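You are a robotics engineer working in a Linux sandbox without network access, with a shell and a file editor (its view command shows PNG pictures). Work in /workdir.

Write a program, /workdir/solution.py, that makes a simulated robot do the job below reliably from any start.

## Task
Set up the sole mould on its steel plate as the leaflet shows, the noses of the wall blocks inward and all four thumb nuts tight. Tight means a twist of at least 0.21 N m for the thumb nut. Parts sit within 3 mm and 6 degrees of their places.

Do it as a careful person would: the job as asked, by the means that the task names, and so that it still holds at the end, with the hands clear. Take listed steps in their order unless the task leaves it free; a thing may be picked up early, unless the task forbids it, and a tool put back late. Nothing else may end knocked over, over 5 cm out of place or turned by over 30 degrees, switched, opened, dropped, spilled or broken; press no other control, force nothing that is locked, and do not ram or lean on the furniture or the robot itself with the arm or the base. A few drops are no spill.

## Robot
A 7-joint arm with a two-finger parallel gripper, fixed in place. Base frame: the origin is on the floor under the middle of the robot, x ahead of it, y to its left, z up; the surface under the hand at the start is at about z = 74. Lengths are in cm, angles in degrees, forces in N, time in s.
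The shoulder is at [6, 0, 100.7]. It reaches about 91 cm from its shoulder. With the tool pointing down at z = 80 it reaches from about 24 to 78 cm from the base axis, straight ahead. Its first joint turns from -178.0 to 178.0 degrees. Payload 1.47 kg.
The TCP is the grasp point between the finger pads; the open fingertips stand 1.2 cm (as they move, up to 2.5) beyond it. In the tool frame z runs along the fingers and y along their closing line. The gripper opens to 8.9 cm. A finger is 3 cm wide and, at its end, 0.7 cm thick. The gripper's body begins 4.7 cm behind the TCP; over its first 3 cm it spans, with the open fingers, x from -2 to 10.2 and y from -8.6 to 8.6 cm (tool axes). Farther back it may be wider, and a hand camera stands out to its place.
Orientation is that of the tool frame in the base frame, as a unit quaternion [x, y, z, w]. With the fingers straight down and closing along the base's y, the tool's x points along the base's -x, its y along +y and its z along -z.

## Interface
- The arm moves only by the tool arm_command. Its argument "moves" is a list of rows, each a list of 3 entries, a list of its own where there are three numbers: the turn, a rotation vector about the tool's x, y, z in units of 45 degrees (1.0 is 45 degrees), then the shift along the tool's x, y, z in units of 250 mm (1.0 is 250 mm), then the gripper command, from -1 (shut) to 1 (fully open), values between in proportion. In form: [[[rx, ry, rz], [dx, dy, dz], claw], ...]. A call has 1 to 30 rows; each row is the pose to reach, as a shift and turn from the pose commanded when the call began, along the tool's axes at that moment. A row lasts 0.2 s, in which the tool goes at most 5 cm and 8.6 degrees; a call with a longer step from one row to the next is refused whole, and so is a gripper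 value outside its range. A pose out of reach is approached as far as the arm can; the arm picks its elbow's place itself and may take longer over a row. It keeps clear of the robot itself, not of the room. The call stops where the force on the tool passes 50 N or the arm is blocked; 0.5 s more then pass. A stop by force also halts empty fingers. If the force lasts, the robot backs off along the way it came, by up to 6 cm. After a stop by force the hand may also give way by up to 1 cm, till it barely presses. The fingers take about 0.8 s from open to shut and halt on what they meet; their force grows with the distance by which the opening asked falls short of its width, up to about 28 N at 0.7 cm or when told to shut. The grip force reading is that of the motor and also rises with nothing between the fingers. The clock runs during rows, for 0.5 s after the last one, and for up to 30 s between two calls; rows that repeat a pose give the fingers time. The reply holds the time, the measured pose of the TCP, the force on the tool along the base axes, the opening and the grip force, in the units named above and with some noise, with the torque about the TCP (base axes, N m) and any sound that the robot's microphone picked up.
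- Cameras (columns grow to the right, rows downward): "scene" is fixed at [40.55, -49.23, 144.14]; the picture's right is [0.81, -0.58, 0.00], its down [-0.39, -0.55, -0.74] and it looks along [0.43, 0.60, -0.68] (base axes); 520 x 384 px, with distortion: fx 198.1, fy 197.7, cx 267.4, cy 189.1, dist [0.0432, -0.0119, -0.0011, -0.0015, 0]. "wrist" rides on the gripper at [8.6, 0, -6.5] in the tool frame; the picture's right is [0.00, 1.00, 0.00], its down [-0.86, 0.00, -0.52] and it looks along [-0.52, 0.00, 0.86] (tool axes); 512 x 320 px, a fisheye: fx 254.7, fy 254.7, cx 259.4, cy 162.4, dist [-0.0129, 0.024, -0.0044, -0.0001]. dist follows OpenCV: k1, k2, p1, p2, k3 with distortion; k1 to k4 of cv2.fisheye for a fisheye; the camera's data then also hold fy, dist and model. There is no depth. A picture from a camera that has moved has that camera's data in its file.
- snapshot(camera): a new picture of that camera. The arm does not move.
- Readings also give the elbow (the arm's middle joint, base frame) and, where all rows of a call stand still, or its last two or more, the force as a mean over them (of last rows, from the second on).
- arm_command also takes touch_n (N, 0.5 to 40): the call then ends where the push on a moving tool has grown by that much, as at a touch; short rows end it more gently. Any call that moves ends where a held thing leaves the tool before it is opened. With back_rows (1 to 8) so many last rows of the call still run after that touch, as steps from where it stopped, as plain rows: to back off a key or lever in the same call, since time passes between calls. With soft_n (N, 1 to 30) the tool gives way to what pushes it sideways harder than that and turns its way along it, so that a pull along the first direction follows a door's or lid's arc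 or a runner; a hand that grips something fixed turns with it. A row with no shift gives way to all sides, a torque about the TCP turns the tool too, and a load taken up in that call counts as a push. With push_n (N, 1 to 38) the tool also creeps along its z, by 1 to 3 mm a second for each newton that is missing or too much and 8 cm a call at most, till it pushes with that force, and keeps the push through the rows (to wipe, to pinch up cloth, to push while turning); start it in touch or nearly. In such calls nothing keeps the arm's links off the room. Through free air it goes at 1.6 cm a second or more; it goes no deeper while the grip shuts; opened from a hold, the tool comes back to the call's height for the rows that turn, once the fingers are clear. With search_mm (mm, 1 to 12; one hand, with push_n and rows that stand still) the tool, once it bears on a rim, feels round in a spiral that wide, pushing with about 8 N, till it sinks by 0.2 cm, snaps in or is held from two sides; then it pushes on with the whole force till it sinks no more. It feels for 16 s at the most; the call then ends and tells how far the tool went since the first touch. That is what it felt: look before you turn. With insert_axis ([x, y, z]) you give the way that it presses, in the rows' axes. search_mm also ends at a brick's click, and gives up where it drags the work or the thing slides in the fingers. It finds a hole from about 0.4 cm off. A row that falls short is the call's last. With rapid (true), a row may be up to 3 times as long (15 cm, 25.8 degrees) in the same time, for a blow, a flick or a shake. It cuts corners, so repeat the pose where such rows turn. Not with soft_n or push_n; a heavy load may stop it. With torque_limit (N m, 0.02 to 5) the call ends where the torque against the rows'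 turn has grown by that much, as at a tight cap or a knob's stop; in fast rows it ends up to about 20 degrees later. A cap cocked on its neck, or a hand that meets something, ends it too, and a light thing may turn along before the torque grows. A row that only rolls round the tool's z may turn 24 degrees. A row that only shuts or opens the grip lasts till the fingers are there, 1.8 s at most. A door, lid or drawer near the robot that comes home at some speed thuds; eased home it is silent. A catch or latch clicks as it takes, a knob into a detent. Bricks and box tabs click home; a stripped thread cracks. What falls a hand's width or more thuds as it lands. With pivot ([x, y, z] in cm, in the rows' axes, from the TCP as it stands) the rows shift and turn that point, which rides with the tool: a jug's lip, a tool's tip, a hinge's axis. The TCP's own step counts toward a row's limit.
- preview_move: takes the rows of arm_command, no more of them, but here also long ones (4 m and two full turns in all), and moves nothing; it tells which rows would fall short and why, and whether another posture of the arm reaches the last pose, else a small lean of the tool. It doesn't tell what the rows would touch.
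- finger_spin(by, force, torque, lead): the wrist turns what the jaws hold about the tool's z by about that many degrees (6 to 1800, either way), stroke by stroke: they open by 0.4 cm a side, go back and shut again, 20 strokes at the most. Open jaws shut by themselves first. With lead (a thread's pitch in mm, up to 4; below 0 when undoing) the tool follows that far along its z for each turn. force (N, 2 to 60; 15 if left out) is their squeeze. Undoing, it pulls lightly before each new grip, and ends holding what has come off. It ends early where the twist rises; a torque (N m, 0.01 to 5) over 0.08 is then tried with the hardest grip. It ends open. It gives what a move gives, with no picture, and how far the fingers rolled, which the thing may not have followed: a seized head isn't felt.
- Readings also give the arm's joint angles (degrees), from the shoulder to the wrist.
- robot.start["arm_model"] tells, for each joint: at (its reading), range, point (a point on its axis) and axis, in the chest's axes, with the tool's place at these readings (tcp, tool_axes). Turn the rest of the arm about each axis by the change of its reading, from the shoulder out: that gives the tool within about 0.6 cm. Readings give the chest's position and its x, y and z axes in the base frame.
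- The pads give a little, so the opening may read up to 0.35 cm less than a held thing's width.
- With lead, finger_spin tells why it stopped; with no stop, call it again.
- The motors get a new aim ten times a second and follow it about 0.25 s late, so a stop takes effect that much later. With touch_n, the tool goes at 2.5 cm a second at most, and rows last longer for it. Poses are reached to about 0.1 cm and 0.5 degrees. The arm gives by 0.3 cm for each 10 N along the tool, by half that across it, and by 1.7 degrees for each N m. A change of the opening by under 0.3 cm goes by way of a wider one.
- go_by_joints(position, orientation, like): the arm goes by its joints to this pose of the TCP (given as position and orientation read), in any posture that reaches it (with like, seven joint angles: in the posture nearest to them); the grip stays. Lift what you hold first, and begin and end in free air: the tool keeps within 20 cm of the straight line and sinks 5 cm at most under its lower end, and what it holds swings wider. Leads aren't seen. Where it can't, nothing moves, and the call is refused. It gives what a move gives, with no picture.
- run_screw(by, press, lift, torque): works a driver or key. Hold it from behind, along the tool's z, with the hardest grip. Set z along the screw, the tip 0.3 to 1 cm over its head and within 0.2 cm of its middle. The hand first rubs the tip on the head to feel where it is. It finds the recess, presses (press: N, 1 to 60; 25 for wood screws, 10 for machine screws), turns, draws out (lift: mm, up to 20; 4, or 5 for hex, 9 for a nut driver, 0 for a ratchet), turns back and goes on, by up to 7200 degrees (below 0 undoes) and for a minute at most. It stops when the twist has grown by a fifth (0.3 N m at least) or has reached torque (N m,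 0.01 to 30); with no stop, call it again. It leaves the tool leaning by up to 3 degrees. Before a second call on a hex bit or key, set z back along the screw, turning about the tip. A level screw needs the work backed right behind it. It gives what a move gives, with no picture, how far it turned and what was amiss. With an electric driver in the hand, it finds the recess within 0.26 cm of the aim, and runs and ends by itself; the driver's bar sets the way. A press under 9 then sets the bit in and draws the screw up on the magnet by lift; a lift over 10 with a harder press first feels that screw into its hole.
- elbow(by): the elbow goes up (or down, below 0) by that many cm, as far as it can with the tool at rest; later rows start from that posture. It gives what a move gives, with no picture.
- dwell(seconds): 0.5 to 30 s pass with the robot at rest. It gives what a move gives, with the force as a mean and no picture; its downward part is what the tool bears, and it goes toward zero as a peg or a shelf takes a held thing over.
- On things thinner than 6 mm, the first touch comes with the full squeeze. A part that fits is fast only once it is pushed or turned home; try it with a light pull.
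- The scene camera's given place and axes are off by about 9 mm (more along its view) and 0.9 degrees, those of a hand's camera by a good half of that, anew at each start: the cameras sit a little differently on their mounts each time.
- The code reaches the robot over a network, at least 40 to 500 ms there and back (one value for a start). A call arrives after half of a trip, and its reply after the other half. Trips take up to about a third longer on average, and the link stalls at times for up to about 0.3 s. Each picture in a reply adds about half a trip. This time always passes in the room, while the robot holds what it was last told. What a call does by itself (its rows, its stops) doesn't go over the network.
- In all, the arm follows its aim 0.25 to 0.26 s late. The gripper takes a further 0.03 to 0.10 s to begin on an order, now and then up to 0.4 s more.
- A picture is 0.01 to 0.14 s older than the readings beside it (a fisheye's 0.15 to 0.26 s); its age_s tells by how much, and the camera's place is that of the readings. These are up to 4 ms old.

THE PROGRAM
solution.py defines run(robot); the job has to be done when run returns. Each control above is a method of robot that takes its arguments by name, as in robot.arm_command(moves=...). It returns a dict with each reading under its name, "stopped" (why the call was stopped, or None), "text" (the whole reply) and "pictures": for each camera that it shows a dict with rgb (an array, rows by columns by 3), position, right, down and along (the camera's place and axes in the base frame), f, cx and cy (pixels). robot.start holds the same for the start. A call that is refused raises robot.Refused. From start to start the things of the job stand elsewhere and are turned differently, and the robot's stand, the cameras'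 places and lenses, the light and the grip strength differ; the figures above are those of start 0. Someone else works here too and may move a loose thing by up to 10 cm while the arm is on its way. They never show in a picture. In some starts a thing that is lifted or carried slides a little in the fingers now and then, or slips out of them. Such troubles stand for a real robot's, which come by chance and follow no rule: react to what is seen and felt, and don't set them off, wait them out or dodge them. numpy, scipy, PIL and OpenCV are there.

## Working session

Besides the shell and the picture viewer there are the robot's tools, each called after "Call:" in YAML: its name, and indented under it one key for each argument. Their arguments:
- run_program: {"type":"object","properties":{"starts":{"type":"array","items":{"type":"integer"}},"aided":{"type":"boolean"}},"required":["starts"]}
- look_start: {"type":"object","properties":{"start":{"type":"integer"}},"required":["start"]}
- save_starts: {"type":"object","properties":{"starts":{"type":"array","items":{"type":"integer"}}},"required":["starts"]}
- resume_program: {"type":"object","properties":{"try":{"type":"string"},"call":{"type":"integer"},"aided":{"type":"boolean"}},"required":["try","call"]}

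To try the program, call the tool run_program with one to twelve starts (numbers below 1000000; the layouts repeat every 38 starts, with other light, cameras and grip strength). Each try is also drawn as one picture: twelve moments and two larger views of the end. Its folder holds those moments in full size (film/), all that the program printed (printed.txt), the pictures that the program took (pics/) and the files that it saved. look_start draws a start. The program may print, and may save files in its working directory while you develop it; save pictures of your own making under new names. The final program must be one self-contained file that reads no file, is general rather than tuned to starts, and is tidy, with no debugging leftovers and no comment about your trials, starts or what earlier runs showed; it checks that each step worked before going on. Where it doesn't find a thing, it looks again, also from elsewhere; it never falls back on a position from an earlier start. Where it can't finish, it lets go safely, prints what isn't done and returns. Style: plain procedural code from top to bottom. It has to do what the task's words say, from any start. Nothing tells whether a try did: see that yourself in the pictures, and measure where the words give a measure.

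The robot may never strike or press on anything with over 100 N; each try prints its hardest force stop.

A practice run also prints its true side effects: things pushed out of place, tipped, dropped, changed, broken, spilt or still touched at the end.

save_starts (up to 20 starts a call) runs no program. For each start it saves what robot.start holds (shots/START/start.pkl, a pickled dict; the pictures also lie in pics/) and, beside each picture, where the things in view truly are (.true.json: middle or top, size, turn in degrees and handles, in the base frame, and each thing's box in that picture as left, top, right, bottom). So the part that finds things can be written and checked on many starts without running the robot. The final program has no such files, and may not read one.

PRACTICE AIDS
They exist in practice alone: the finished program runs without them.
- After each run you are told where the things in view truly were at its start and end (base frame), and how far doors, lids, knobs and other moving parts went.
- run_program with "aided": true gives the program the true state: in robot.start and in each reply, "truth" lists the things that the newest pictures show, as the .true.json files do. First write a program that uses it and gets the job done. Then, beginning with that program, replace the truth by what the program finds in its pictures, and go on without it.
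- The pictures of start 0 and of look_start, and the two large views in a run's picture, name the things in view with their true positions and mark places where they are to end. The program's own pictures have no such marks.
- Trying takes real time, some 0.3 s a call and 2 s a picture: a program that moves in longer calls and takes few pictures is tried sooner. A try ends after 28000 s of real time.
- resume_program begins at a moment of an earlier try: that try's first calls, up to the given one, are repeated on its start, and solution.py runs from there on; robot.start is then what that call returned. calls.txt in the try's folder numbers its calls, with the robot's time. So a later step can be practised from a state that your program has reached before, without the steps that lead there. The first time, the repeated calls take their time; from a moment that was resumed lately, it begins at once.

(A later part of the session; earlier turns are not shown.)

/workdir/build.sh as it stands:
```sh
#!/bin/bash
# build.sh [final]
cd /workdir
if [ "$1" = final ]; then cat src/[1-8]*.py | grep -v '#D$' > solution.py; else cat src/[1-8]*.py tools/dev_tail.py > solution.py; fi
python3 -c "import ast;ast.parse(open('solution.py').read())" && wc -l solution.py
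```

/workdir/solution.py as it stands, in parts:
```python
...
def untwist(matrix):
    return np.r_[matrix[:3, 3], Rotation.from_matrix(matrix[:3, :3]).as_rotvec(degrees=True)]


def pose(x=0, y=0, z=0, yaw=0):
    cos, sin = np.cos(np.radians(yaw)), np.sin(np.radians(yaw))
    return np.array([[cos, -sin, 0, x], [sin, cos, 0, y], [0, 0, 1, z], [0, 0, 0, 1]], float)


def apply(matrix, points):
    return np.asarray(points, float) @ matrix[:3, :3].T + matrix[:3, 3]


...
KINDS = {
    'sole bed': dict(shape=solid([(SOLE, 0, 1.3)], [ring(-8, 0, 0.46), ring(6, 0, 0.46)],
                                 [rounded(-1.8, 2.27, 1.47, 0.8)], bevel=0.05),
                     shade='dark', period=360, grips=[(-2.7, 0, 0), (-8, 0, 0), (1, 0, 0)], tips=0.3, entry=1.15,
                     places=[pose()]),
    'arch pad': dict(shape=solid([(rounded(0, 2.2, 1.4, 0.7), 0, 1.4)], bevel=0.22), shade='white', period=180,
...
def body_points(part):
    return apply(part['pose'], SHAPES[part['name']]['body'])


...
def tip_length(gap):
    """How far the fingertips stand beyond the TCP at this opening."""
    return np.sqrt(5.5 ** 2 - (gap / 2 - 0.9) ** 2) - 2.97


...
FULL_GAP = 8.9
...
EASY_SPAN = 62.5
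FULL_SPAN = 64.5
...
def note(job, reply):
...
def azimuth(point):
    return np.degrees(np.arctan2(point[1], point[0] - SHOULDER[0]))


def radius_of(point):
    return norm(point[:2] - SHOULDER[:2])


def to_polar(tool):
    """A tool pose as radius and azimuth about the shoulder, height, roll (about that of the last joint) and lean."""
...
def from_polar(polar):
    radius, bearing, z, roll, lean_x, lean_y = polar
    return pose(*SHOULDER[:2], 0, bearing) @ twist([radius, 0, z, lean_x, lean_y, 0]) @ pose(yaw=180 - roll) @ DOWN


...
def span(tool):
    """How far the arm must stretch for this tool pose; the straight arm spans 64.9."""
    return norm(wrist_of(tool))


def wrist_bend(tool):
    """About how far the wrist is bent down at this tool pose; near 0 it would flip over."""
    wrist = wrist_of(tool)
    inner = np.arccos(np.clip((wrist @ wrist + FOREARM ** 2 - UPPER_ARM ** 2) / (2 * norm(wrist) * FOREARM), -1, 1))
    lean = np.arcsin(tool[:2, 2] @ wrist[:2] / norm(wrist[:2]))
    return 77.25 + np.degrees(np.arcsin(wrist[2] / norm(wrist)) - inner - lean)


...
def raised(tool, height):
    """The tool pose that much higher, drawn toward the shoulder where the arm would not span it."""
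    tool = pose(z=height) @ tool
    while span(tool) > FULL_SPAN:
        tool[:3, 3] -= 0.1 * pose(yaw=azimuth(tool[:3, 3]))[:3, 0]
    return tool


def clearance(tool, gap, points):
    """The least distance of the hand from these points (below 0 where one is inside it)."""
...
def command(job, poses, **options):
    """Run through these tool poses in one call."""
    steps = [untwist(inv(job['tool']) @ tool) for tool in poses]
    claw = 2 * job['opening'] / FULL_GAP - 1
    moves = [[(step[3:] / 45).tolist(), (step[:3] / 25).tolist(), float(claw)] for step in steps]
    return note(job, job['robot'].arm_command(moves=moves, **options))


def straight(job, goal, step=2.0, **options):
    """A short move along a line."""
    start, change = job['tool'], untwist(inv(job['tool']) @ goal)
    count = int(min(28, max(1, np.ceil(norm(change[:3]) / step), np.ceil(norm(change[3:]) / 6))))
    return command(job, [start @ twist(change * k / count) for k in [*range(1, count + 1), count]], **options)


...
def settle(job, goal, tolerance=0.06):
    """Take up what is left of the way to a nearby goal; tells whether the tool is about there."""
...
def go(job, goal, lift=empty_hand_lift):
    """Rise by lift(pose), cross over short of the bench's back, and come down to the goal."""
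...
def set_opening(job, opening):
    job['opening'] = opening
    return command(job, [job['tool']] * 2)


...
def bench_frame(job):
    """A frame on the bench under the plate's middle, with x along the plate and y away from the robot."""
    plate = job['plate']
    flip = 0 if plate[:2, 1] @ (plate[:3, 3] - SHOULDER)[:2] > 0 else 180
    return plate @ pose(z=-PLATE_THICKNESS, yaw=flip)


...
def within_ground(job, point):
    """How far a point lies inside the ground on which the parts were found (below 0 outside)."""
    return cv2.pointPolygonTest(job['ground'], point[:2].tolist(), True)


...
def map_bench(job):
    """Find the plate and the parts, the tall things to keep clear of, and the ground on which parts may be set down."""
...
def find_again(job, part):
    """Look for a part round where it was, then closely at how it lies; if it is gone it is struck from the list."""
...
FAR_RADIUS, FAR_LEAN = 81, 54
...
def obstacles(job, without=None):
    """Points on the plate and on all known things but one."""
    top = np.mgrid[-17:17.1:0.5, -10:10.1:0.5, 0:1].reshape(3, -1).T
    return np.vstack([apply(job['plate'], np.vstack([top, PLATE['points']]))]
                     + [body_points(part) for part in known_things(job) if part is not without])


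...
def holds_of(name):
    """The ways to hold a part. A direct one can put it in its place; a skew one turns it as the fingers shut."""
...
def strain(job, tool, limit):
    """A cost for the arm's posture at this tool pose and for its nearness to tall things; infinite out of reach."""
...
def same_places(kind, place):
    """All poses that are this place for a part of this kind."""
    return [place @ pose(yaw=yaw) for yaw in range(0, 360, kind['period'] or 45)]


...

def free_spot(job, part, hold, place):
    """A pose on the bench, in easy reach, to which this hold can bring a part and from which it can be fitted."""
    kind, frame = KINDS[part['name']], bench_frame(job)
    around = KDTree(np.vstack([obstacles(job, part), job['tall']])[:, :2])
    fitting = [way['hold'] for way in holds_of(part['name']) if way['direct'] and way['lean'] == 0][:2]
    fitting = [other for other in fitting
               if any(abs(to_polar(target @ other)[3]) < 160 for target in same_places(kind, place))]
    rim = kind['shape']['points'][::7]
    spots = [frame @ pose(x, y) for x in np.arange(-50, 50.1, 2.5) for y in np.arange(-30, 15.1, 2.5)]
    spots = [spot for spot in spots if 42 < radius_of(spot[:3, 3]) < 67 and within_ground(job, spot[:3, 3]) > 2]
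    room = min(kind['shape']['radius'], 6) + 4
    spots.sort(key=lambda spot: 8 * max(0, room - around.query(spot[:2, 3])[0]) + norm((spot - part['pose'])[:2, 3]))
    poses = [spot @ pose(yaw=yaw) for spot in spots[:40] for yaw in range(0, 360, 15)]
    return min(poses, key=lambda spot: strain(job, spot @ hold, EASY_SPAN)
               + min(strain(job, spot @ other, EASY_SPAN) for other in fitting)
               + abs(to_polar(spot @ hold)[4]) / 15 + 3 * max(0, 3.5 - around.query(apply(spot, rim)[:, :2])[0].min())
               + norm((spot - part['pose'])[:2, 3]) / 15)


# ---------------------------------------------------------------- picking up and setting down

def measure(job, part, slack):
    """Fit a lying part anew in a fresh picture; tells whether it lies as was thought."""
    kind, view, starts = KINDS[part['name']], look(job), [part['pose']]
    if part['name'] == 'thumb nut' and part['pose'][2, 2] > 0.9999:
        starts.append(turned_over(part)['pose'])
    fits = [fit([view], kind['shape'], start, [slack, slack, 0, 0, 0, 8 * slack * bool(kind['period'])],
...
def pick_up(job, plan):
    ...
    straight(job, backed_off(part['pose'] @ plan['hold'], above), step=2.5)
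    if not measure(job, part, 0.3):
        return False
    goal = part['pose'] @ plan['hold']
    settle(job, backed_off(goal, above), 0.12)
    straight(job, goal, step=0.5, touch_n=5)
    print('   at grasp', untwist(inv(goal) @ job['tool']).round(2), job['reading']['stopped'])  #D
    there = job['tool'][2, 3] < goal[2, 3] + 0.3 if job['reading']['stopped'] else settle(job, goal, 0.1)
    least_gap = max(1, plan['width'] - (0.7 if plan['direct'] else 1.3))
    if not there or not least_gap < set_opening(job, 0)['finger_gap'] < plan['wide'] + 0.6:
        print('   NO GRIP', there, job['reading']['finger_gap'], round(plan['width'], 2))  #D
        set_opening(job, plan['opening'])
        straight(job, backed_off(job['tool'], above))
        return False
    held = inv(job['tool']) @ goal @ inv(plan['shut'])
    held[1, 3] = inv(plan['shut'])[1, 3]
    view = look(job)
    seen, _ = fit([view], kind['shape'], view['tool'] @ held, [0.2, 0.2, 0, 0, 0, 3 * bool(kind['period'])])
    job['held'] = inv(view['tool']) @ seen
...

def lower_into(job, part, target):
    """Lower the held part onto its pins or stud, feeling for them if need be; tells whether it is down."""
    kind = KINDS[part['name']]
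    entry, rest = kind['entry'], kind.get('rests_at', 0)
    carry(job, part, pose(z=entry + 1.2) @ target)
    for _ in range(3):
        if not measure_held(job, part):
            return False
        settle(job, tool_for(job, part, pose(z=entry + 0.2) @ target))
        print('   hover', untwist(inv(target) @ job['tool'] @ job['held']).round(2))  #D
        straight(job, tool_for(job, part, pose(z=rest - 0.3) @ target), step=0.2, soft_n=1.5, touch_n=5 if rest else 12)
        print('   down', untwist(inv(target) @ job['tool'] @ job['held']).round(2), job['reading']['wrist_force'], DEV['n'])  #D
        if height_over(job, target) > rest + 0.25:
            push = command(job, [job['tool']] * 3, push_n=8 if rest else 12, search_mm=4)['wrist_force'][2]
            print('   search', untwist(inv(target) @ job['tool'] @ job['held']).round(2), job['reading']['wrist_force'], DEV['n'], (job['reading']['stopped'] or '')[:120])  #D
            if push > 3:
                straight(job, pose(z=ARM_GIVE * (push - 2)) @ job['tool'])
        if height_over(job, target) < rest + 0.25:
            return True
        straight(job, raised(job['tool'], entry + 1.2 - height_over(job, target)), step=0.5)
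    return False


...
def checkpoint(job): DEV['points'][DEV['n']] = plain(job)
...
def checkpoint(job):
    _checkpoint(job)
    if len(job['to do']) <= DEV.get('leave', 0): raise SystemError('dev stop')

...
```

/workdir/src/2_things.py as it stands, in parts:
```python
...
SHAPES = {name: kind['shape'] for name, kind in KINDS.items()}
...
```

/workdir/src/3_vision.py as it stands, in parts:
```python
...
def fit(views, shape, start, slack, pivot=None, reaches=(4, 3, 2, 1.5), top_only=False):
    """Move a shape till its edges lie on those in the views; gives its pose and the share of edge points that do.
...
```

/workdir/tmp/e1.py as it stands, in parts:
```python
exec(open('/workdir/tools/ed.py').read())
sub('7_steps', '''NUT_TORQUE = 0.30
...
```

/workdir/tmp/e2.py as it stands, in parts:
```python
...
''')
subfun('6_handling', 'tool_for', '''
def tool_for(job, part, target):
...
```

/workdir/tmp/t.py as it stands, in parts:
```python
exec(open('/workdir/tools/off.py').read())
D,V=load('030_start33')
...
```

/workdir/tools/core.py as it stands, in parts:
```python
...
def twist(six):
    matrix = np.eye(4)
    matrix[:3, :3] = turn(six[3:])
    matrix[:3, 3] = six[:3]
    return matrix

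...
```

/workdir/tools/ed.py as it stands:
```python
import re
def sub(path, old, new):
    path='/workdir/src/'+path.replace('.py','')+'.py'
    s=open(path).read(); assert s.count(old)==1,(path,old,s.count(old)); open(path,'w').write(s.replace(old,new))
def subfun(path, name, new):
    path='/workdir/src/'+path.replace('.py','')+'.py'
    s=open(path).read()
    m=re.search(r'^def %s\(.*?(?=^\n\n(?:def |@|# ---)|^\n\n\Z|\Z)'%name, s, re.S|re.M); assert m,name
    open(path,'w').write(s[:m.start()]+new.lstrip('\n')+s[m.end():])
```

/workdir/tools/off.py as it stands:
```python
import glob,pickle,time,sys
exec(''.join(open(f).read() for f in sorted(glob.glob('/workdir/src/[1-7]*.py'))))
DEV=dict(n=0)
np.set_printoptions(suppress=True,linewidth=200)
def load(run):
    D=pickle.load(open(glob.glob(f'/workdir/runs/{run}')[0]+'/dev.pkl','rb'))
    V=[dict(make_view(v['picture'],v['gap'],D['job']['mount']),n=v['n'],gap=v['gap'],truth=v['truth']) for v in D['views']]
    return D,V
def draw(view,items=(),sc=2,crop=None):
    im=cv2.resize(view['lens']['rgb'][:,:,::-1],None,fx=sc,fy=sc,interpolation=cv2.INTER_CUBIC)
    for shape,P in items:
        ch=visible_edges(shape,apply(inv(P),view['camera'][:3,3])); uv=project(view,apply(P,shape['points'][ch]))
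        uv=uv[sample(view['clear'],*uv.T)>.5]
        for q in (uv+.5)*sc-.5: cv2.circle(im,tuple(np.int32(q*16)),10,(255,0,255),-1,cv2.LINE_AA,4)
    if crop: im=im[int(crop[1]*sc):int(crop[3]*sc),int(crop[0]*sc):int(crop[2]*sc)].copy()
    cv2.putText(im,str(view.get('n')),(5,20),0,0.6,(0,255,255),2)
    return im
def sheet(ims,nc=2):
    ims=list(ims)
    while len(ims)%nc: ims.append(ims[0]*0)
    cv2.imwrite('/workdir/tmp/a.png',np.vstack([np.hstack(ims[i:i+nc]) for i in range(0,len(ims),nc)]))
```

View /workdir/tmp/a.png

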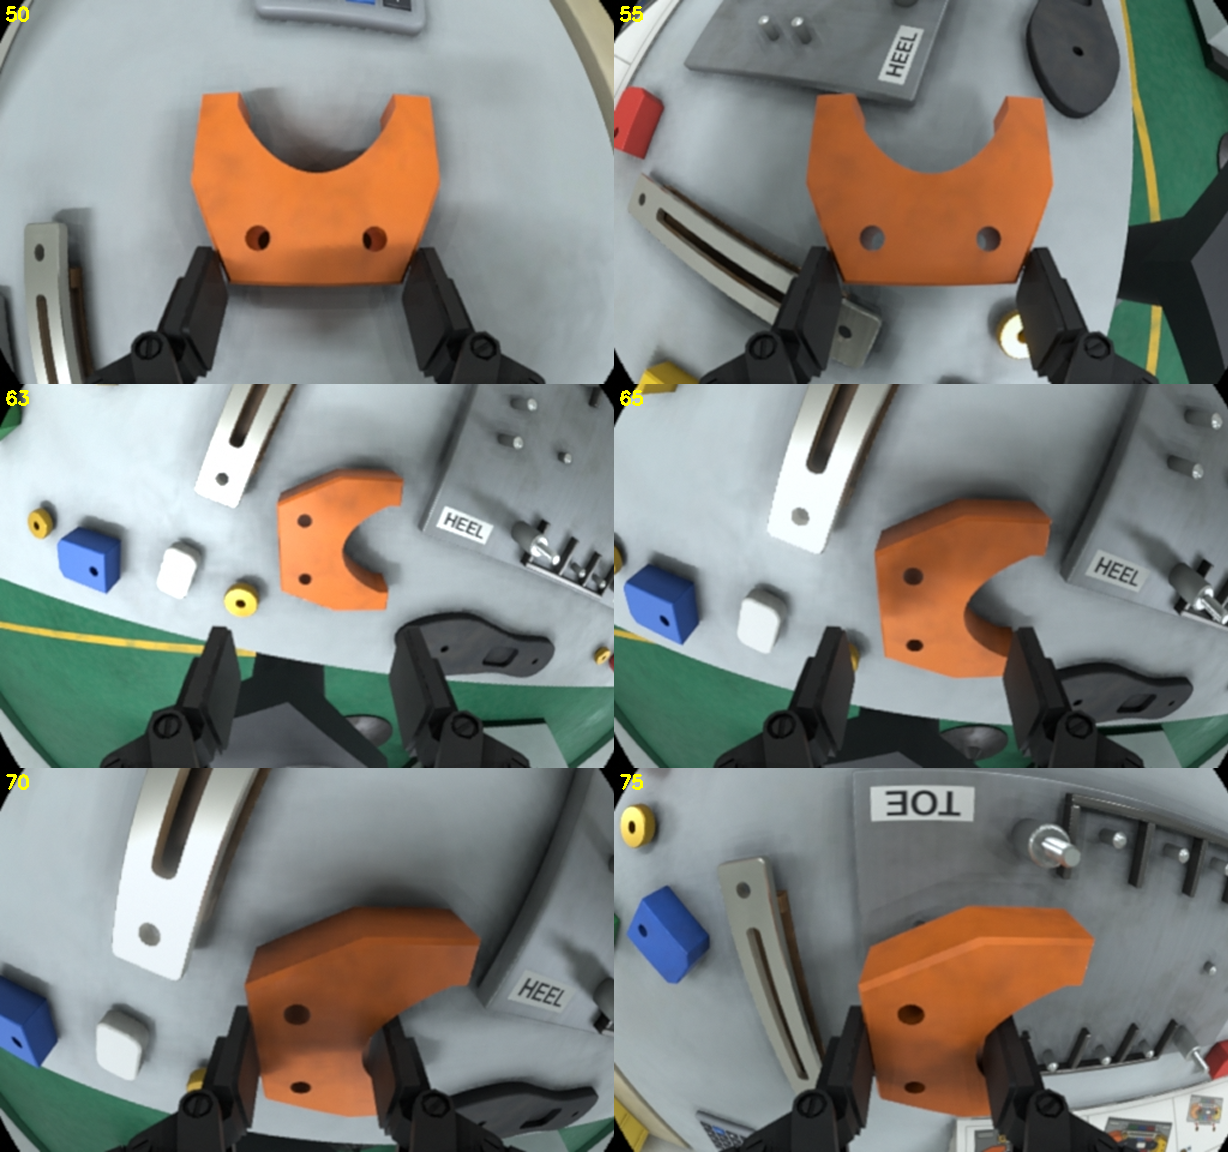

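```bash
cd /workdir && cat > tmp/e.py <<'E'
exec(open('tools/ed.py').read())
subfun('6_handling', 'free_spot', '''
def free_spot(job, part, hold, place):
    """A pose on the bench, in easy reach, to which this hold can bring a part and from which it can be fitted."""
    kind, frame = KINDS[part['name']], bench_frame(job)
    points = np.vstack([obstacles(job, part), job['tall']])
    around = KDTree(points[:, :2])
    fitting = [way['hold'] for way in holds_of(part['name']) if way['direct'] and way['lean'] == 0][:2]
    fitting = [other for other in fitting
               if any(abs(to_polar(target @ other)[3]) < 160 for target in same_places(kind, place))]

    def cost(spot):
        room = around.query(apply(spot, kind['shape']['points'][::7])[:, :2])[0].min()
        return (strain(job, spot @ hold, EASY_SPAN) + min(strain(job, spot @ other, EASY_SPAN) for other in fitting)
                + abs(to_polar(spot @ hold)[4]) / 15 + 3 * max(0, 3.5 - room) + norm((spot - part['pose'])[:2, 3]) / 15)

    def crowding(spot):
        near = points[around.query_ball_point(spot[:2, 3], 18)]
        return 8 * max(0, 1 - clearance(spot @ hold, min(FULL_GAP, job['reading']['finger_gap'] + 1.4), near))

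    spots = [frame @ pose(x, y) for x in np.arange(-50, 50.1, 2.5) for y in np.arange(-30, 15.1, 2.5)]
    spots = [spot for spot in spots if 42 < radius_of(spot[:3, 3]) < 67 and within_ground(job, spot[:3, 3]) > 2]
    needed = min(kind['shape']['radius'], 6) + 4
    spots.sort(key=lambda spot: 8 * max(0, needed - around.query(spot[:2, 3])[0]) + norm((spot - part['pose'])[:2, 3]))
    poses = sorted((spot @ pose(yaw=yaw) for spot in spots[:40] for yaw in range(0, 360, 15)), key=cost)
    return min(poses[:150], key=lambda spot: cost(spot) + crowding(spot))
''')
sub('6_handling', """    least_gap = max(1, plan['width'] - (0.7 if plan['direct'] else 1.3))
    if not there or not least_gap < set_opening(job, 0)['finger_gap'] < plan['wide'] + 0.6:
""", """    less, more = (0.7, 0.6) if plan['direct'] else (1.3, 0.9)
    if not there or not max(1, plan['width'] - less) < set_opening(job, 0)['finger_gap'] < plan['wide'] + more:
""")
sub('6_handling', """def lower_into(job, part, target):""", '''def drag_closer(job, part):
    """Set the shut fingertips on a part that lies beyond all grips, and draw it toward the robot."""
    top = apply(part['pose'], [*KINDS[part['name']]['grips'][0][:2], 0])
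    top[2] = body_points(part)[:, 2].max()

    def touching(radius, height, lean):
        """The tool pose with the fingertips' lower edge at this radius and at this height over the part's top."""
        return from_polar([radius, azimuth(top), top[2] + height, 0, 0, -lean]) @ pose(1.5, 0, -tip_length(0))

    radius = radius_of(top)
    while span(touching(radius, -0.5, FAR_LEAN)) > FULL_SPAN:
        radius -= 0.1
    job['opening'] = 0
    go(job, touching(radius, 1.5, FAR_LEAN))
    settle(job, touching(radius, 1, FAR_LEAN), 0.12)
    print('   drag', round(radius, 1), round(radius_of(top), 1), DEV['n'])  #D
    if straight(job, touching(radius, -0.5, FAR_LEAN), step=0.2, touch_n=3)['stopped']:
        height = (job['tool'] - touching(radius, 0, FAR_LEAN))[2, 3]
        print('   touched', round(height, 2), job['reading']['wrist_force'])  #D
        command(job, [touching(radius - 0.25 * k, height - 0.02 * k, FAR_LEAN - 0.5 * k) for k in range(1, 21)], soft_n=DEV.get('soft', 8))
        print('   dragged', untwist(inv(touching(radius - 5, 0, FAR_LEAN - 10)) @ job['tool']).round(2), job['reading']['wrist_force'], np.round(job['reading']['joint angles']))  #D
    straight(job, raised(job['tool'], 5))
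    find_again(job, part)


def lower_into(job, part, target):''')
E
python3 tmp/e.py; cat > tools/dragtest.py <<'E'

def _run(robot):
    job = dict(robot=robot, mount=np.eye(4), opening=FULL_GAP, inner=np.inf, held=None, loose=[], placed=[], rests=[], tall=np.zeros((0, 3)))
    job['to do'] = [(name, place) for name, kind in KINDS.items() for place in kind['places']]
    DEV['J'] = job
    note(job, robot.start)
    map_bench(job); checkpoint(job)
    for part in sorted(job['loose'], key=lambda p: -radius_of(p['pose'][:3, 3])):
        if radius_of(part['pose'][:3, 3]) > 82:
            print('DRAG', part['name'], part['pose'][:3, 3].round(1), round(radius_of(part['pose'][:3, 3]), 1))
            drag_closer(job, part)
            print('NOW', job['loose'][-1]['name'], round(radius_of(job['loose'][-1]['pose'][:3, 3]), 1))
    print('done')
E
./build.sh; cat tools/dragtest.py >> solution.py; python3 - <<'E'
exec(open('/workdir/tools/off.py').read())
t=from_polar([85,0,76.8,0,0,-54])@pose(1.5,0,-tip_length(0))
print(t.round(2), apply(t,[[-1.5,0,tip_length(0)],[1.5,0,tip_length(0)]]), span(t), wrist_bend(t))
E
ls -la runs/028*/dev.pkl
```

```text
1569 solution.py
[[ 0.59 -0.    0.81 89.89]
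 [-0.   -1.    0.   -0.  ]
 [ 0.81 -0.   -0.59 79.46]
 [ 0.    0.    0.    1.  ]] [[91.          0.         76.8       ]
 [92.76335576 -0.         79.22705098]] 60.82287042453105 -7.672736395390544
-rw-r--r-- 1 agent agent 28447294 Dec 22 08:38 runs/028_start33/dev.pkl
-rw-r--r-- 1 agent agent 25971854 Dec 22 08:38 runs/028_start36/dev.pkl
```

```bash
cd /workdir && cat > tmp/e.py <<'E'
exec(open('tools/ed.py').read())
subfun('6_handling', 'drag_closer', '''
def drag_closer(job, part):
    """Set the shut fingertips on a part that lies beyond all grips, and draw it toward the robot."""
    top = apply(part['pose'], [*KINDS[part['name']]['grips'][0][:2], 0])
    top[2] = body_points(part)[:, 2].max()

    def touching(radius, height, lean):
        """The tool pose with the fingertips' lower edge at this radius and at this height over the part's top."""
        return from_polar([radius, azimuth(top), top[2] + height, 0, 0, -lean]) @ pose(1.5, 0, -tip_length(0))

    radius, lean = next(way for way in product(np.arange(radius_of(top), 0, -0.1), range(36, FAR_LEAN + 1, 3))
                        if span(touching(way[0], -0.5, way[1])) < FULL_SPAN)
    job['opening'] = 0
    go(job, raised(touching(radius, 0, lean), 1.5))
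    settle(job, touching(radius, 1, lean), 0.12)
    print('   drag', round(radius, 1), round(radius_of(top), 1), lean, DEV['n'])  #D
    if straight(job, touching(radius, -0.5, lean), step=0.2, touch_n=3)['stopped']:
        height = (job['tool'] - touching(radius, 0, lean))[2, 3]
        print('   touched', round(height, 2), job['reading']['wrist_force'])  #D
        command(job, [touching(radius - k / 4, height - k / 50, lean - 0.7 * k) for k in range(1, 21)], soft_n=8)
        print('   dragged', (job['tool'] - touching(radius - 5, 0, lean - 14))[:3, 3].round(2), job['reading']['wrist_force'], np.round(job['reading']['joint angles']))  #D
    straight(job, raised(job['tool'], 5))
    find_again(job, part)
''')
E
python3 tmp/e.py; ./build.sh; cat tools/dragtest.py >> solution.py
```

```text
1568 solution.py
```

Call:
run_program:
  starts: [33,12,2]
  aided: true

```text
start 33: the program ran to its end; ended at 126 s after 63 calls; force stops 0; side effects: none; picture: runs/031_start33/film.png
truly, at the start (base frame, cm): mould plate middle [54.7, 28.5, 77.1], turned -46.0 degrees; sole bed middle [38.2, 17.3, 74.6], turned 135.0 degrees; arch pad middle [18.2, 40.5, 74.7], turned 30.0 degrees; heel pad middle [25.2, 60.8, 75.4], turned -160.0 degrees; toe pad middle [91.9, 11.8, 75.4], turned -141.0 degrees; red wall block middle [62.5, -3.7, 75.4], turned -73.0 degrees; blue wall block middle [74.7, 4.8, 75.4], turned 169.0 degrees; green wall block middle [80.8, -3.9, 75.4], turned -5.0 degrees; slotted cover middle [73.7, 14.6, 75.4], turned 44.0 degrees; red wall block middle [48.6, 54.0, 75.4], turned 45.0 degrees; blue wall block middle [11.9, 46.3, 75.4], turned -141.0 degrees; green wall block middle [12.3, 63.0, 75.4], turned 70.0 degrees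; slotted cover middle [33.7, 48.8, 75.4], turned 36.0 degrees; thumb nut middle [21.3, 35.7, 74.7], turned 164.0 degrees; thumb nut middle [8.9, 52.3, 74.7], turned 1.0 degrees; thumb nut middle [56.5, 1.9, 74.7], turned -106.0 degrees
truly, at the end (base frame, cm): mould plate middle [54.7, 28.5, 77.1], turned -46.0 degrees; sole bed middle [38.2, 17.3, 74.6], turned 135.0 degrees; arch pad middle [18.2, 40.5, 74.7], turned 30.0 degrees; heel pad middle [25.2, 60.8, 75.4], turned -160.0 degrees; toe pad middle [91.9, 11.8, 75.4], turned -141.0 degrees; red wall block middle [62.5, -3.7, 75.4], turned -73.0 degrees; blue wall block middle [74.7, 4.8, 75.4], turned 169.0 degrees; green wall block middle [80.8, -3.9, 75.4], turned -5.0 degrees; slotted cover middle [73.7, 14.6, 75.4], turned 44.0 degrees; red wall block middle [48.6, 54.0, 75.4], turned 45.0 degrees; blue wall block middle [11.9, 46.3, 75.4], turned -141.0 degrees; green wall block middle [12.3, 63.0, 75.4], turned 70.0 degrees; slotted cover middle [33.7, 48.8, 75.4], turned 36.0 degrees; thumb nut middle [21.3, 35.7, 74.7], turned 164.0 degrees; thumb nut middle [8.9, 52.3, 74.7], turned 1.0 degrees; thumb nut middle [56.5, 1.9, 74.7], turned -106.0 degrees
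done
real 119 s, cpu 28 s, 63 calls

start 12: the program ran to its end; ended at 173 s after 89 calls; force stops 0; side effects: none; picture: runs/031_start12/film.png
truly, at the start (base frame, cm): mould plate middle [52.2, 26.9, 77.1], turned -45.0 degrees; sole bed middle [38.3, 14.6, 74.6], turned 127.0 degrees; arch pad middle [24.6, 24.2, 74.7], turned -50.0 degrees; heel pad middle [15.2, 55.0, 75.4], turned 78.0 degrees; toe pad middle [88.1, 18.0, 75.4], turned -12.0 degrees; red wall block middle [89.0, -13.2, 75.4], turned 90.0 degrees; blue wall block middle [74.2, -2.2, 75.4], turned 153.0 degrees; green wall block middle [68.2, -19.5, 75.4], turned -15.0 degrees; slotted cover middle [70.2, 9.8, 75.4], turned 37.0 degrees; red wall block middle [14.6, 33.3, 75.4], turned -8.0 degrees; blue wall block middle [21.3, 37.4, 75.4], turned 35.0 degrees; green wall block middle [31.5, 57.7, 75.4], turned -100.0 degrees; slotted cover middle [35.5, 41.8, 75.4], turned 47.0 degrees; thumb nut middle [26.1, 47.1, 74.7], turned 142.0 degrees; thumb nut middle [13.0, 43.4, 74.7], turned 160.0 degrees; thumb nut middle [53.4, 4.6, 74.7], turned -178.0 degrees
truly, at the end (base frame, cm): mould plate middle [52.2, 26.9, 77.1], turned -45.0 degrees; sole bed middle [38.3, 14.6, 74.6], turned 127.0 degrees; arch pad middle [24.6, 24.2, 74.7], turned -50.0 degrees; heel pad middle [15.2, 55.0, 75.4], turned 78.0 degrees; toe pad middle [88.1, 18.0, 75.4], turned -12.0 degrees; red wall block middle [88.7, -13.3, 75.4], turned 89.0 degrees; blue wall block middle [74.2, -2.2, 75.4], turned 153.0 degrees; green wall block middle [68.2, -19.5, 75.4], turned -15.0 degrees; slotted cover middle [70.2, 9.8, 75.4], turned 37.0 degrees; red wall block middle [14.6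, 33.3, 75.4], turned -8.0 degrees; blue wall block middle [21.3, 37.4, 75.4], turned 35.0 degrees; green wall block middle [31.5, 57.7, 75.4], turned -100.0 degrees; slotted cover middle [35.5, 41.8, 75.4], turned 47.0 degrees; thumb nut middle [13.0, 43.4, 74.7], turned 160.0 degrees; thumb nut middle [53.4, 4.6, 74.7], turned -178.0 degrees; thumb nut middle [67.1, -5.4, 74.7], turned -3.0 degrees
done
real 150 s, cpu 34 s, 89 calls

start 2: the program ran to its end; ended at 177 s after 90 calls; force stops 0; side effects: none; picture: runs/031_start2/film.png
truly, at the start (base frame, cm): mould plate middle [47.9, 35.3, 77.1], turned 136.0 degrees; sole bed middle [39.6, 19.1, 74.6], turned 133.0 degrees; arch pad middle [51.6, 50.4, 74.7], turned -44.0 degrees; heel pad middle [11.5, 63.8, 75.4], turned 106.0 degrees; toe pad middle [83.3, 28.9, 75.4], turned 177.0 degrees; red wall block middle [87.9, 10.9, 75.4], turned -45.0 degrees; blue wall block middle [55.0, -0.4, 75.4], turned 30.0 degrees; green wall block middle [63.0, 6.4, 75.4], turned 54.0 degrees; slotted cover middle [62.3, 17.3, 75.4], turned 51.0 degrees; red wall block middle [27.2, 31.6, 75.4], turned -178.0 degrees; blue wall block middle [31.7, 63.1, 75.4], turned -100.0 degrees; green wall block middle [17.3, 48.3, 75.4], turned 112.0 degrees; slotted cover middle [29.7, 49.8, 75.4], turned 49.0 degrees; thumb nut middle [0.2, 52.3, 74.7], turned 172.0 degrees; thumb nut middle [25.4, 54.5, 74.7], turned -136.0 degrees; thumb nut middle [75.9, 11.6, 74.7], turned 76.0 degrees
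truly, at the end (base frame, cm): mould plate middle [47.9, 35.3, 77.1], turned 136.0 degrees; sole bed middle [39.6, 19.1, 74.6], turned 133.0 degrees; arch pad middle [51.6, 50.4, 74.7], turned -44.0 degrees; heel pad middle [11.5, 63.8, 75.4], turned 106.0 degrees; toe pad middle [83.3, 28.9, 75.4], turned 177.0 degrees; red wall block middle [87.6, 10.9, 75.4], turned -45.0 degrees; blue wall block middle [55.0, -0.4, 75.4], turned 30.0 degrees; green wall block middle [63.0, 6.4, 75.4], turned 54.0 degrees; slotted cover middle [62.3, 17.3, 75.4], turned 51.0 degrees; red wall block middle [27.2, 31.6, 75.4], turned -178.0 degrees; blue wall block middle [31.7, 63.1, 75.4], turned -100.0 degrees; green wall block middle [17.3, 48.3, 75.4], turned 112.0 degrees; slotted cover middle [29.7, 49.8, 75.4], turned 49.0 degrees; thumb nut middle [0.2, 52.3, 74.7], turned 172.0 degrees; thumb nut middle [25.4, 54.5, 74.7], turned -136.0 degrees; thumb nut middle [75.9, 11.6, 74.7], turned 76.0 degrees
done
real 154 s, cpu 33 s, 90 calls
```

```bash
cd /workdir && for s in 33 12 2; do grep -v 'untwine\|FIND\|PLATE\|LOOSE' runs/031_start$s/log.txt | cut -c1-200; done
```

```text
DRAG toe pad [91.9 11.9 74. ] 86.7
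   drag 85.4 85.4 39 45
   touched -0.05 [-0.1, 0.6, 0.5]
   dragged [-0.   -0.07 -0.54] [-0.1, -0.6, 0.1] [10. 69. -5. 47.  6. 39. -3.]
   ANYHOW toe pad [  91.9   11.8   74.     1.5    1.  -140.7] tilt 1 0.73 0.73 9
   FOUND toe pad [91.8 11.8 75.4] tilt 0 0.64 63 TRUE [-0.   0.1 -0. ] yaw 0 tilt 0
NOW toe pad 86.6
done
DRAG red wall block [ 89.1 -13.2  74. ] 84.1
   drag 84.1 84.1 36 45
   touched 0.0 [0.0, 0.3, 0.8]
   dragged [ 0.09  0.01 -0.42] [0.3, 0.5, -1.4] [-8. 68. -3. 47.  4. 43. -2.]
   ANYHOW red wall block [  88.8  -13.3   76.8   -1.  -179.7   -0.3] tilt 0 0.75 0.91 6
   FOUND red wall block [ 88.8 -13.3  75.4] tilt 0 0.9 63 TRUE [0.1 0.  0. ] yaw -0 tilt 0
NOW red wall block 83.8
DRAG toe pad [88.1 18.1 74. ] 84.1
   drag 85.4 85.4 39 70
   touched -0.01 [-0.4, -0.8, 0.7]
   dragged [-0.07 -0.02 -0.41] [0.4, 0.7, 0.4] [  4.  70.  17.  46. -22.  41.   9.]
   ANYHOW toe pad [ 88.1  18.   74.    0.8   0.6 -11.7] tilt 1 0.73 0.8 1
   FOUND toe pad [88.1 18.  75.4] tilt 0 0.78 89 TRUE [-0. -0.  0.] yaw -0 tilt 0
NOW toe pad 84.1
done
DRAG red wall block [87.8 11.  74.1] 82.5
   drag 82.5 82.5 36 46
   touched -0.15 [-0.7, -0.9, 1.2]
   dragged [-0.03 -0.04 -0.48] [-0.4, 0.5, 0.9] [11. 62. -6. 59.  8. 38. -4.]
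   ANYHOW red wall block [87.4 10.9 74.1  0.3  0.4 45.1] tilt 0 0.76 0.93 0
   FOUND red wall block [87.4 10.9 75.5] tilt 0 0.93 64 TRUE [ 0.1 -0.1 -0.1] yaw -0 tilt 0
NOW red wall block 82.2
DRAG toe pad [83.1 29.  74.1] 82.4
   drag 81.0 81.0 36 71
   touched -0.16 [1.0, 0.3, 1.9]
   dragged [ 0.02 -0.04 -0.5 ] [0.3, 0.0, -0.7] [ 10.  59.  17.  66. -22.  35.  11.]
   ANYHOW toe pad [ 83.2  28.9  74.   -1.2  -0.8 176.8] tilt 1 0.74 0.76 7
   FOUND toe pad [83.2 28.9 75.5] tilt 0 0.67 90 TRUE [-0.1 -0.  -0.1] yaw 0 tilt 0
NOW toe pad 82.4
done
```

```bash
cd /workdir && cat > tmp/t.py <<'E'
exec(open('/workdir/tools/off.py').read())
D,V=load('028_start36')
ims=[]
sh=SHAPES['arch pad']
for v,d in zip(V,D['views']):
    if v['n'] in (79,86):
        held=d['held']
        _,s=fit([v],sh,v['tool']@held,[0.02,0,0,0,0,0],v['tool'],(1.5,))
        fits=[fit([v],sh,v['tool']@twist([0,0,z,0,p,0])@held,[0.02,0.02,0.3,0.3,3,0.5],v['tool'],(6,4,3,2,1.5)) for z,p in [(0,0),(0.4,0),(0.8,0),(0,10),(0,-10)]]
        for P,b in fits: print(v['n'],round(s,2),untwist(inv(v['tool'])@P@inv(held)).round(2),round(b,2))
        P=max(fits,key=lambda f:f[1])[0]
        c=(190,150,330,270)
        ims+=[draw(v,[],3,c),draw(v,[(sh,v['tool']@held)],3,c),draw(v,[(sh,P)],3,c)]
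    if v['n']==75:
        held=[x['held'] for x in D['views'] if x['n']==79][0]
        c=(190,150,330,270)
        ims+=[draw(v,[],3,c),draw(v,[(sh,v['tool']@held)],3,c),draw(v,[],3,c)]
sheet(ims,3)
E
python3 tmp/t.py; grep -h -A8 '^arch pad' runs/01[567]*/log.txt runs/02[2348]*/log.txt | grep '   hold ' | cut -c1-120
```

```text
79 0.46 [-0.   -0.   -0.36  0.01  4.06 -0.02] 0.68
79 0.46 [-0.01  0.   -0.02 -0.01 -0.88 -0.01] 0.61
79 0.46 [ 0.07  0.    1.01 -0.02  4.68  0.01] 0.45
79 0.46 [-0.    0.   -0.35  0.   12.72  0.02] 0.51
79 0.46 [ -0.     0.    -0.15  -0.01 -10.71   0.02] 0.32
86 0.68 [-0.   -0.   -0.    0.01  0.12 -0.02] 0.7
86 0.68 [-0.04 -0.    0.38  0.   -5.45 -0.02] 1.0
86 0.68 [ 0.01 -0.    1.25  0.01  0.27 -0.01] 0.27
86 0.68 [ 0.   -0.   -0.03  0.02  0.7  -0.03] 0.7
86 0.68 [-0.   -0.    0.02  0.01 -0.36 -0.02] 0.59
   hold [0.   0.02] 0.67 [ 0.1  -0.06 -2.04] 0.89 px 0.9 79 2.81 TRUE [-0. -0. -0.] yaw 1 tilt 0
   hold [ 0.04 -0.02] 0.57 [ 0.12 -0.1  -0.67] 0.8 px 0.2 83 2.8 TRUE [ 0.1 -0.1  0. ] yaw -1 tilt 0
   hold [-0.08 -0.01] 0.82 [ 0.08  0.05 -2.89] 0.97 px 0.2 82 2.82 TRUE [-0.1  0.  -0. ] yaw -0 tilt 1
   hold [0.01 0.08] 0.7 [ 0.08 -0.09 -0.84] 0.95 px 0.6 80 2.8 TRUE [0.1 0.  0. ] yaw -0 tilt 1
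   hold [ 0.04 -0.02] 0.75 [ 0.17 -0.15 -1.18] 0.95 px 0.5 82 2.78 TRUE [-0.1  0.  -0.1] yaw -0 tilt 1
   hold [-0.06  0.02] 0.54 [-0.28  0.26  6.37] 0.74 px 3.5 77 2.81 TRUE [-0.1  0.   0.1] yaw 0 tilt 1
   hold [-0.01 -0.02] 0.71 [-0.1   0.12  0.09] 0.79 px 0.3 81 2.81 TRUE [ 0.  -0.1 -0.2] yaw 1 tilt 6
   hold [-0.06 -0.01] 0.63 [ 0.11  0.09 -3.92] 0.77 px 0.2 100 2.77 TRUE [-0.1 -0.   0.1] yaw -0 tilt 0
   hold [-0.06  0.01] 0.5 [-0.23 -0.19  6.89] 0.64 px 1.4 87 4.4 TRUE [ 0.  0. -0.] yaw 1 tilt 1
   hold [-0.05  0.02] 0.48 [ 0.07 -0.12 -0.44] 0.73 px 0.9 105 2.78 TRUE [ 0.1 -0.1 -0. ] yaw -1 tilt 0
   hold [0.   0.02] 0.71 [ 0.11 -0.12 -1.04] 0.98 px 0.9 83 2.77 TRUE [ 0.  0. -0.] yaw 0 tilt 0
   hold [-0.11 -0.06] 0.79 [ 0.06  0.07 -3.23] 0.92 px 0.4 80 2.8 TRUE [ 0.1 -0.1  0.1] yaw 0 tilt 0
   hold [ 0.09 -0.11] 0.69 [ 0.24 -0.12 -2.17] 0.89 px 0.3 79 2.79 TRUE [-0.  -0.   0.1] yaw 0 tilt 3
   hold [0.05 0.04] 0.73 [ 0.14 -0.12 -0.7 ] 0.85 px 0.1 79 2.78 TRUE [ 0. -0.  0.] yaw 0 tilt 0
   hold [0.02 0.  ] 0.77 [ 0.14 -0.07 -2.29] 0.88 px 0.7 91 2.82 TRUE [-0.  -0.1  0. ] yaw 0 tilt 0
   hold 0.9 [ 0.08 -0.89] 0.83 81 2.81 TRUE [-0.  0. -0.] yaw 0 tilt 0
   hold 0.43 [-0.08 -0.53] 0.54 82 2.79 TRUE [-0. -0.  0.] yaw -0 tilt 1
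   hold 0.6 [ 0.06 -1.89] 0.71 79 2.83 TRUE [ 0. -0. -0.] yaw 0 tilt 0
   hold 0.68 [-0.08  3.72] 0.72 92 2.75 TRUE [-0.1 -0.   0. ] yaw 0 tilt 0
   hold 0.71 [-0.1  -0.08] 0.78 86 2.82 TRUE [-0.1  0.1 -0. ] yaw -0 tilt 0
   hold 0.73 [-0.  -0.4] 0.93 80 4.39 TRUE [-0.  0.  0.] yaw -0 tilt 0
   hold 0.2 [-0.22  7.82] 0.63 99 2.78 TRUE [ 0.1  0.  -0.2] yaw 0 tilt 0
   hold 0.5 [ 0.16 -3.42] 0.62 103 2.78 TRUE [-0.2 -0.  -0. ] yaw -0 tilt 8
   hold 0.29 [-0.4   2.76] 0.58 123 2.79 TRUE [ 0.1  0.  -0.2] yaw -1 tilt 0
   hold 0.42 [-0.2   8.74] 0.59 168 2.79 TRUE [ 0.2  0.  -0.2] yaw 0 tilt 0
   hold 0.34 [0.09 4.36] 0.68 100 2.77 TRUE [0.1 0.  0. ] yaw 1 tilt 180
   hold 0.67 [-0.06 -0.81] 0.53 79 2.8 TRUE [-0. -0. -0.] yaw 1 tilt 1
   hold 0.72 [-0.01 -1.32] 0.74 92 2.78 TRUE [-0.  -0.   0.1] yaw 1 tilt 0
   hold 0.7 [ 0.01 -1.5 ] 0.86 77 2.86 TRUE [ 0.1 -0.1  0. ] yaw 0 tilt 0
   hold 0.81 [-0.03  2.5 ] 0.84 81 2.82 TRUE [ 0.  -0.1  0.1] yaw -1 tilt 0
   hold 0.72 [ 0.01 -1.72] 0.69 78 2.82 TRUE [-0.1 -0.1 -0. ] yaw -1 tilt 0
   hold 0.47 [0.12 3.25] 0.54 112 4.41 TRUE [0.1 0.  0. ] yaw -2 tilt 4
   hold 0.68 [ 0.01 -1.66] 0.86 133 2.81 TRUE [-0.1 -0.  -0. ] yaw 1 tilt 0
   hold 0.61 [-0.15  0.28] 0.64 108 2.8 TRUE [-0.1  0.  -0. ] yaw -0 tilt 0
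   hold 0.56 [-0.1   0.02] 0.7 79 2.79 TRUE [-0.  0. -0.] yaw 1 tilt 0
   hold 0.69 [-0.34  4.31] 0.74 99 2.82 TRUE [ 0. -0. -0.] yaw 0 tilt 0
   hold 0.4 [-0.06 -0.86] 0.74 81 2.8 TRUE [-0.1  0.  -0. ] yaw 0 tilt 0
   hold 0.56 [0.   2.96] 0.71 98 2.8 TRUE [-0.  -0.1 -0. ] yaw -0 tilt 0
   hold 0.32 [-0.13  0.35] 0.62 101 2.8 
   hold 0.29 [-0.12  0.81] 0.72 170 2.78 
   hold 0.57 [ 0.07 -1.75] 0.76 75 2.78 
   hold 0.46 [-0.36  4.06] 0.68 79 2.8 
   hold 0.37 [-0.51  5.32] 0.59 76 2.8 
   hold 0.49 [-0.08  1.62] 0.88 118 4.4 
   hold 0.46 [-0.1  -0.38] 0.62 138 2.78 
```

View /workdir/tmp/a.png

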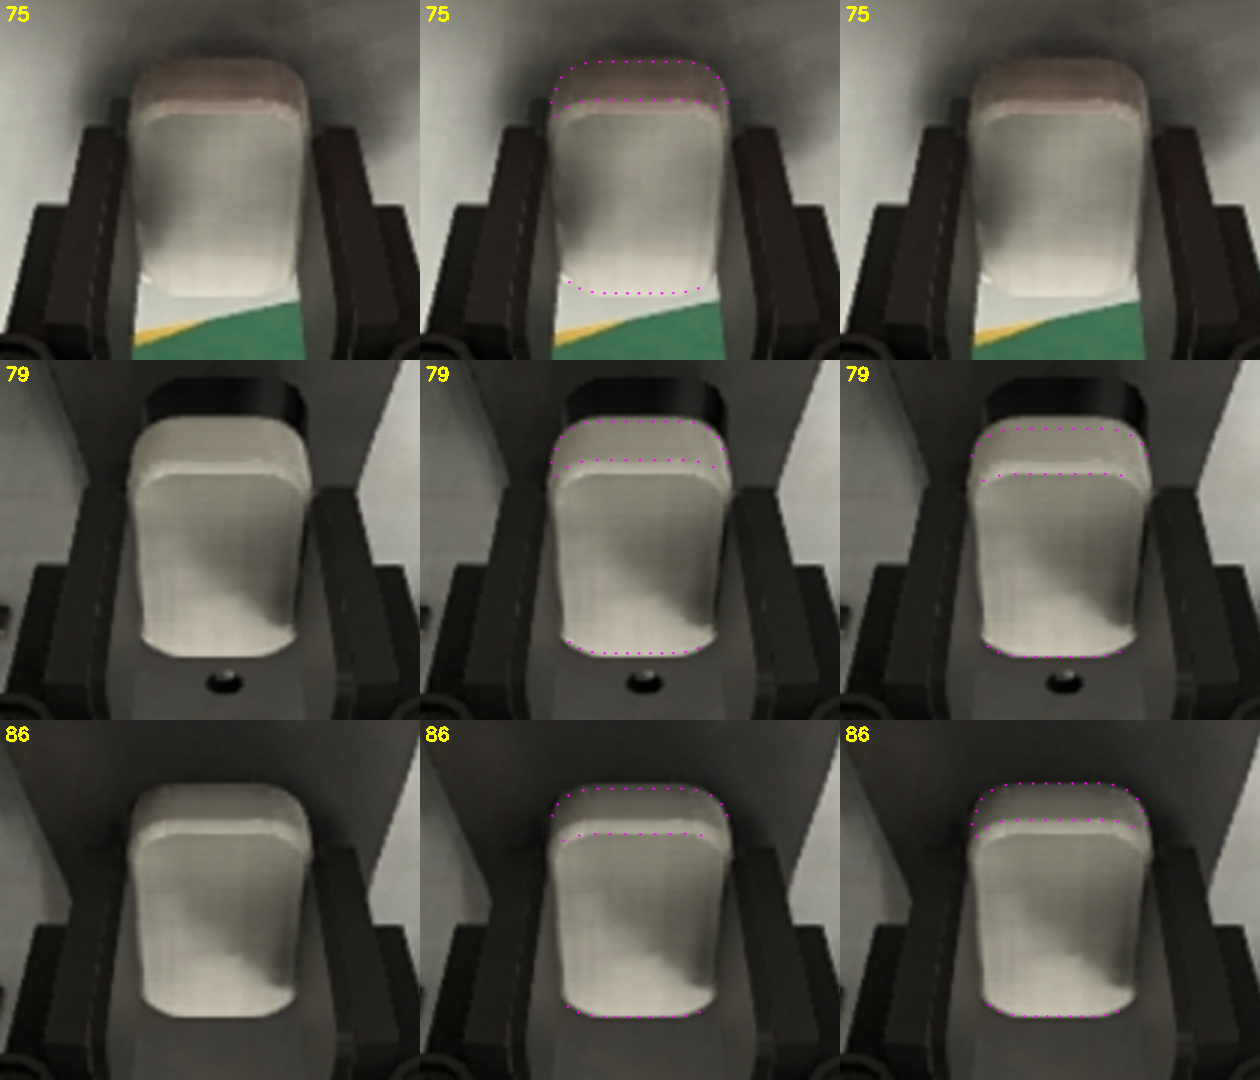

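```bash
cd /workdir; ls; wc -l src/*; cat build.sh; cat tools/ed.py
```

```text
build.sh
pics
runs
shots
solution.py
src
src_015
src_017
src_022
src_027
start0
tmp
tools
  135 src/1_geometry.py
   91 src/2_things.py
  452 src/3_vision.py
  197 src/4_motion.py
  166 src/5_survey.py
  335 src/6_handling.py
  142 src/7_steps.py
 1518 total
#!/bin/bash
# build.sh [final]
cd /workdir
if [ "$1" = final ]; then cat src/[1-8]*.py | grep -v '#D$' > solution.py; else cat src/[1-8]*.py tools/dev_tail.py > solution.py; fi
python3 -c "import ast;ast.parse(open('solution.py').read())" && wc -l solution.py
import re
def sub(path, old, new):
    path='/workdir/src/'+path.replace('.py','')+'.py'
    s=open(path).read(); assert s.count(old)==1,(path,old,s.count(old)); open(path,'w').write(s.replace(old,new))
def subfun(path, name, new):
    path='/workdir/src/'+path.replace('.py','')+'.py'
    s=open(path).read()
    m=re.search(r'^def %s\(.*?(?=^\n\n(?:def |@|# ---)|^\n\n\Z|\Z)'%name, s, re.S|re.M); assert m,name
    open(path,'w').write(s[:m.start()]+new.lstrip('\n')+s[m.end():])
```

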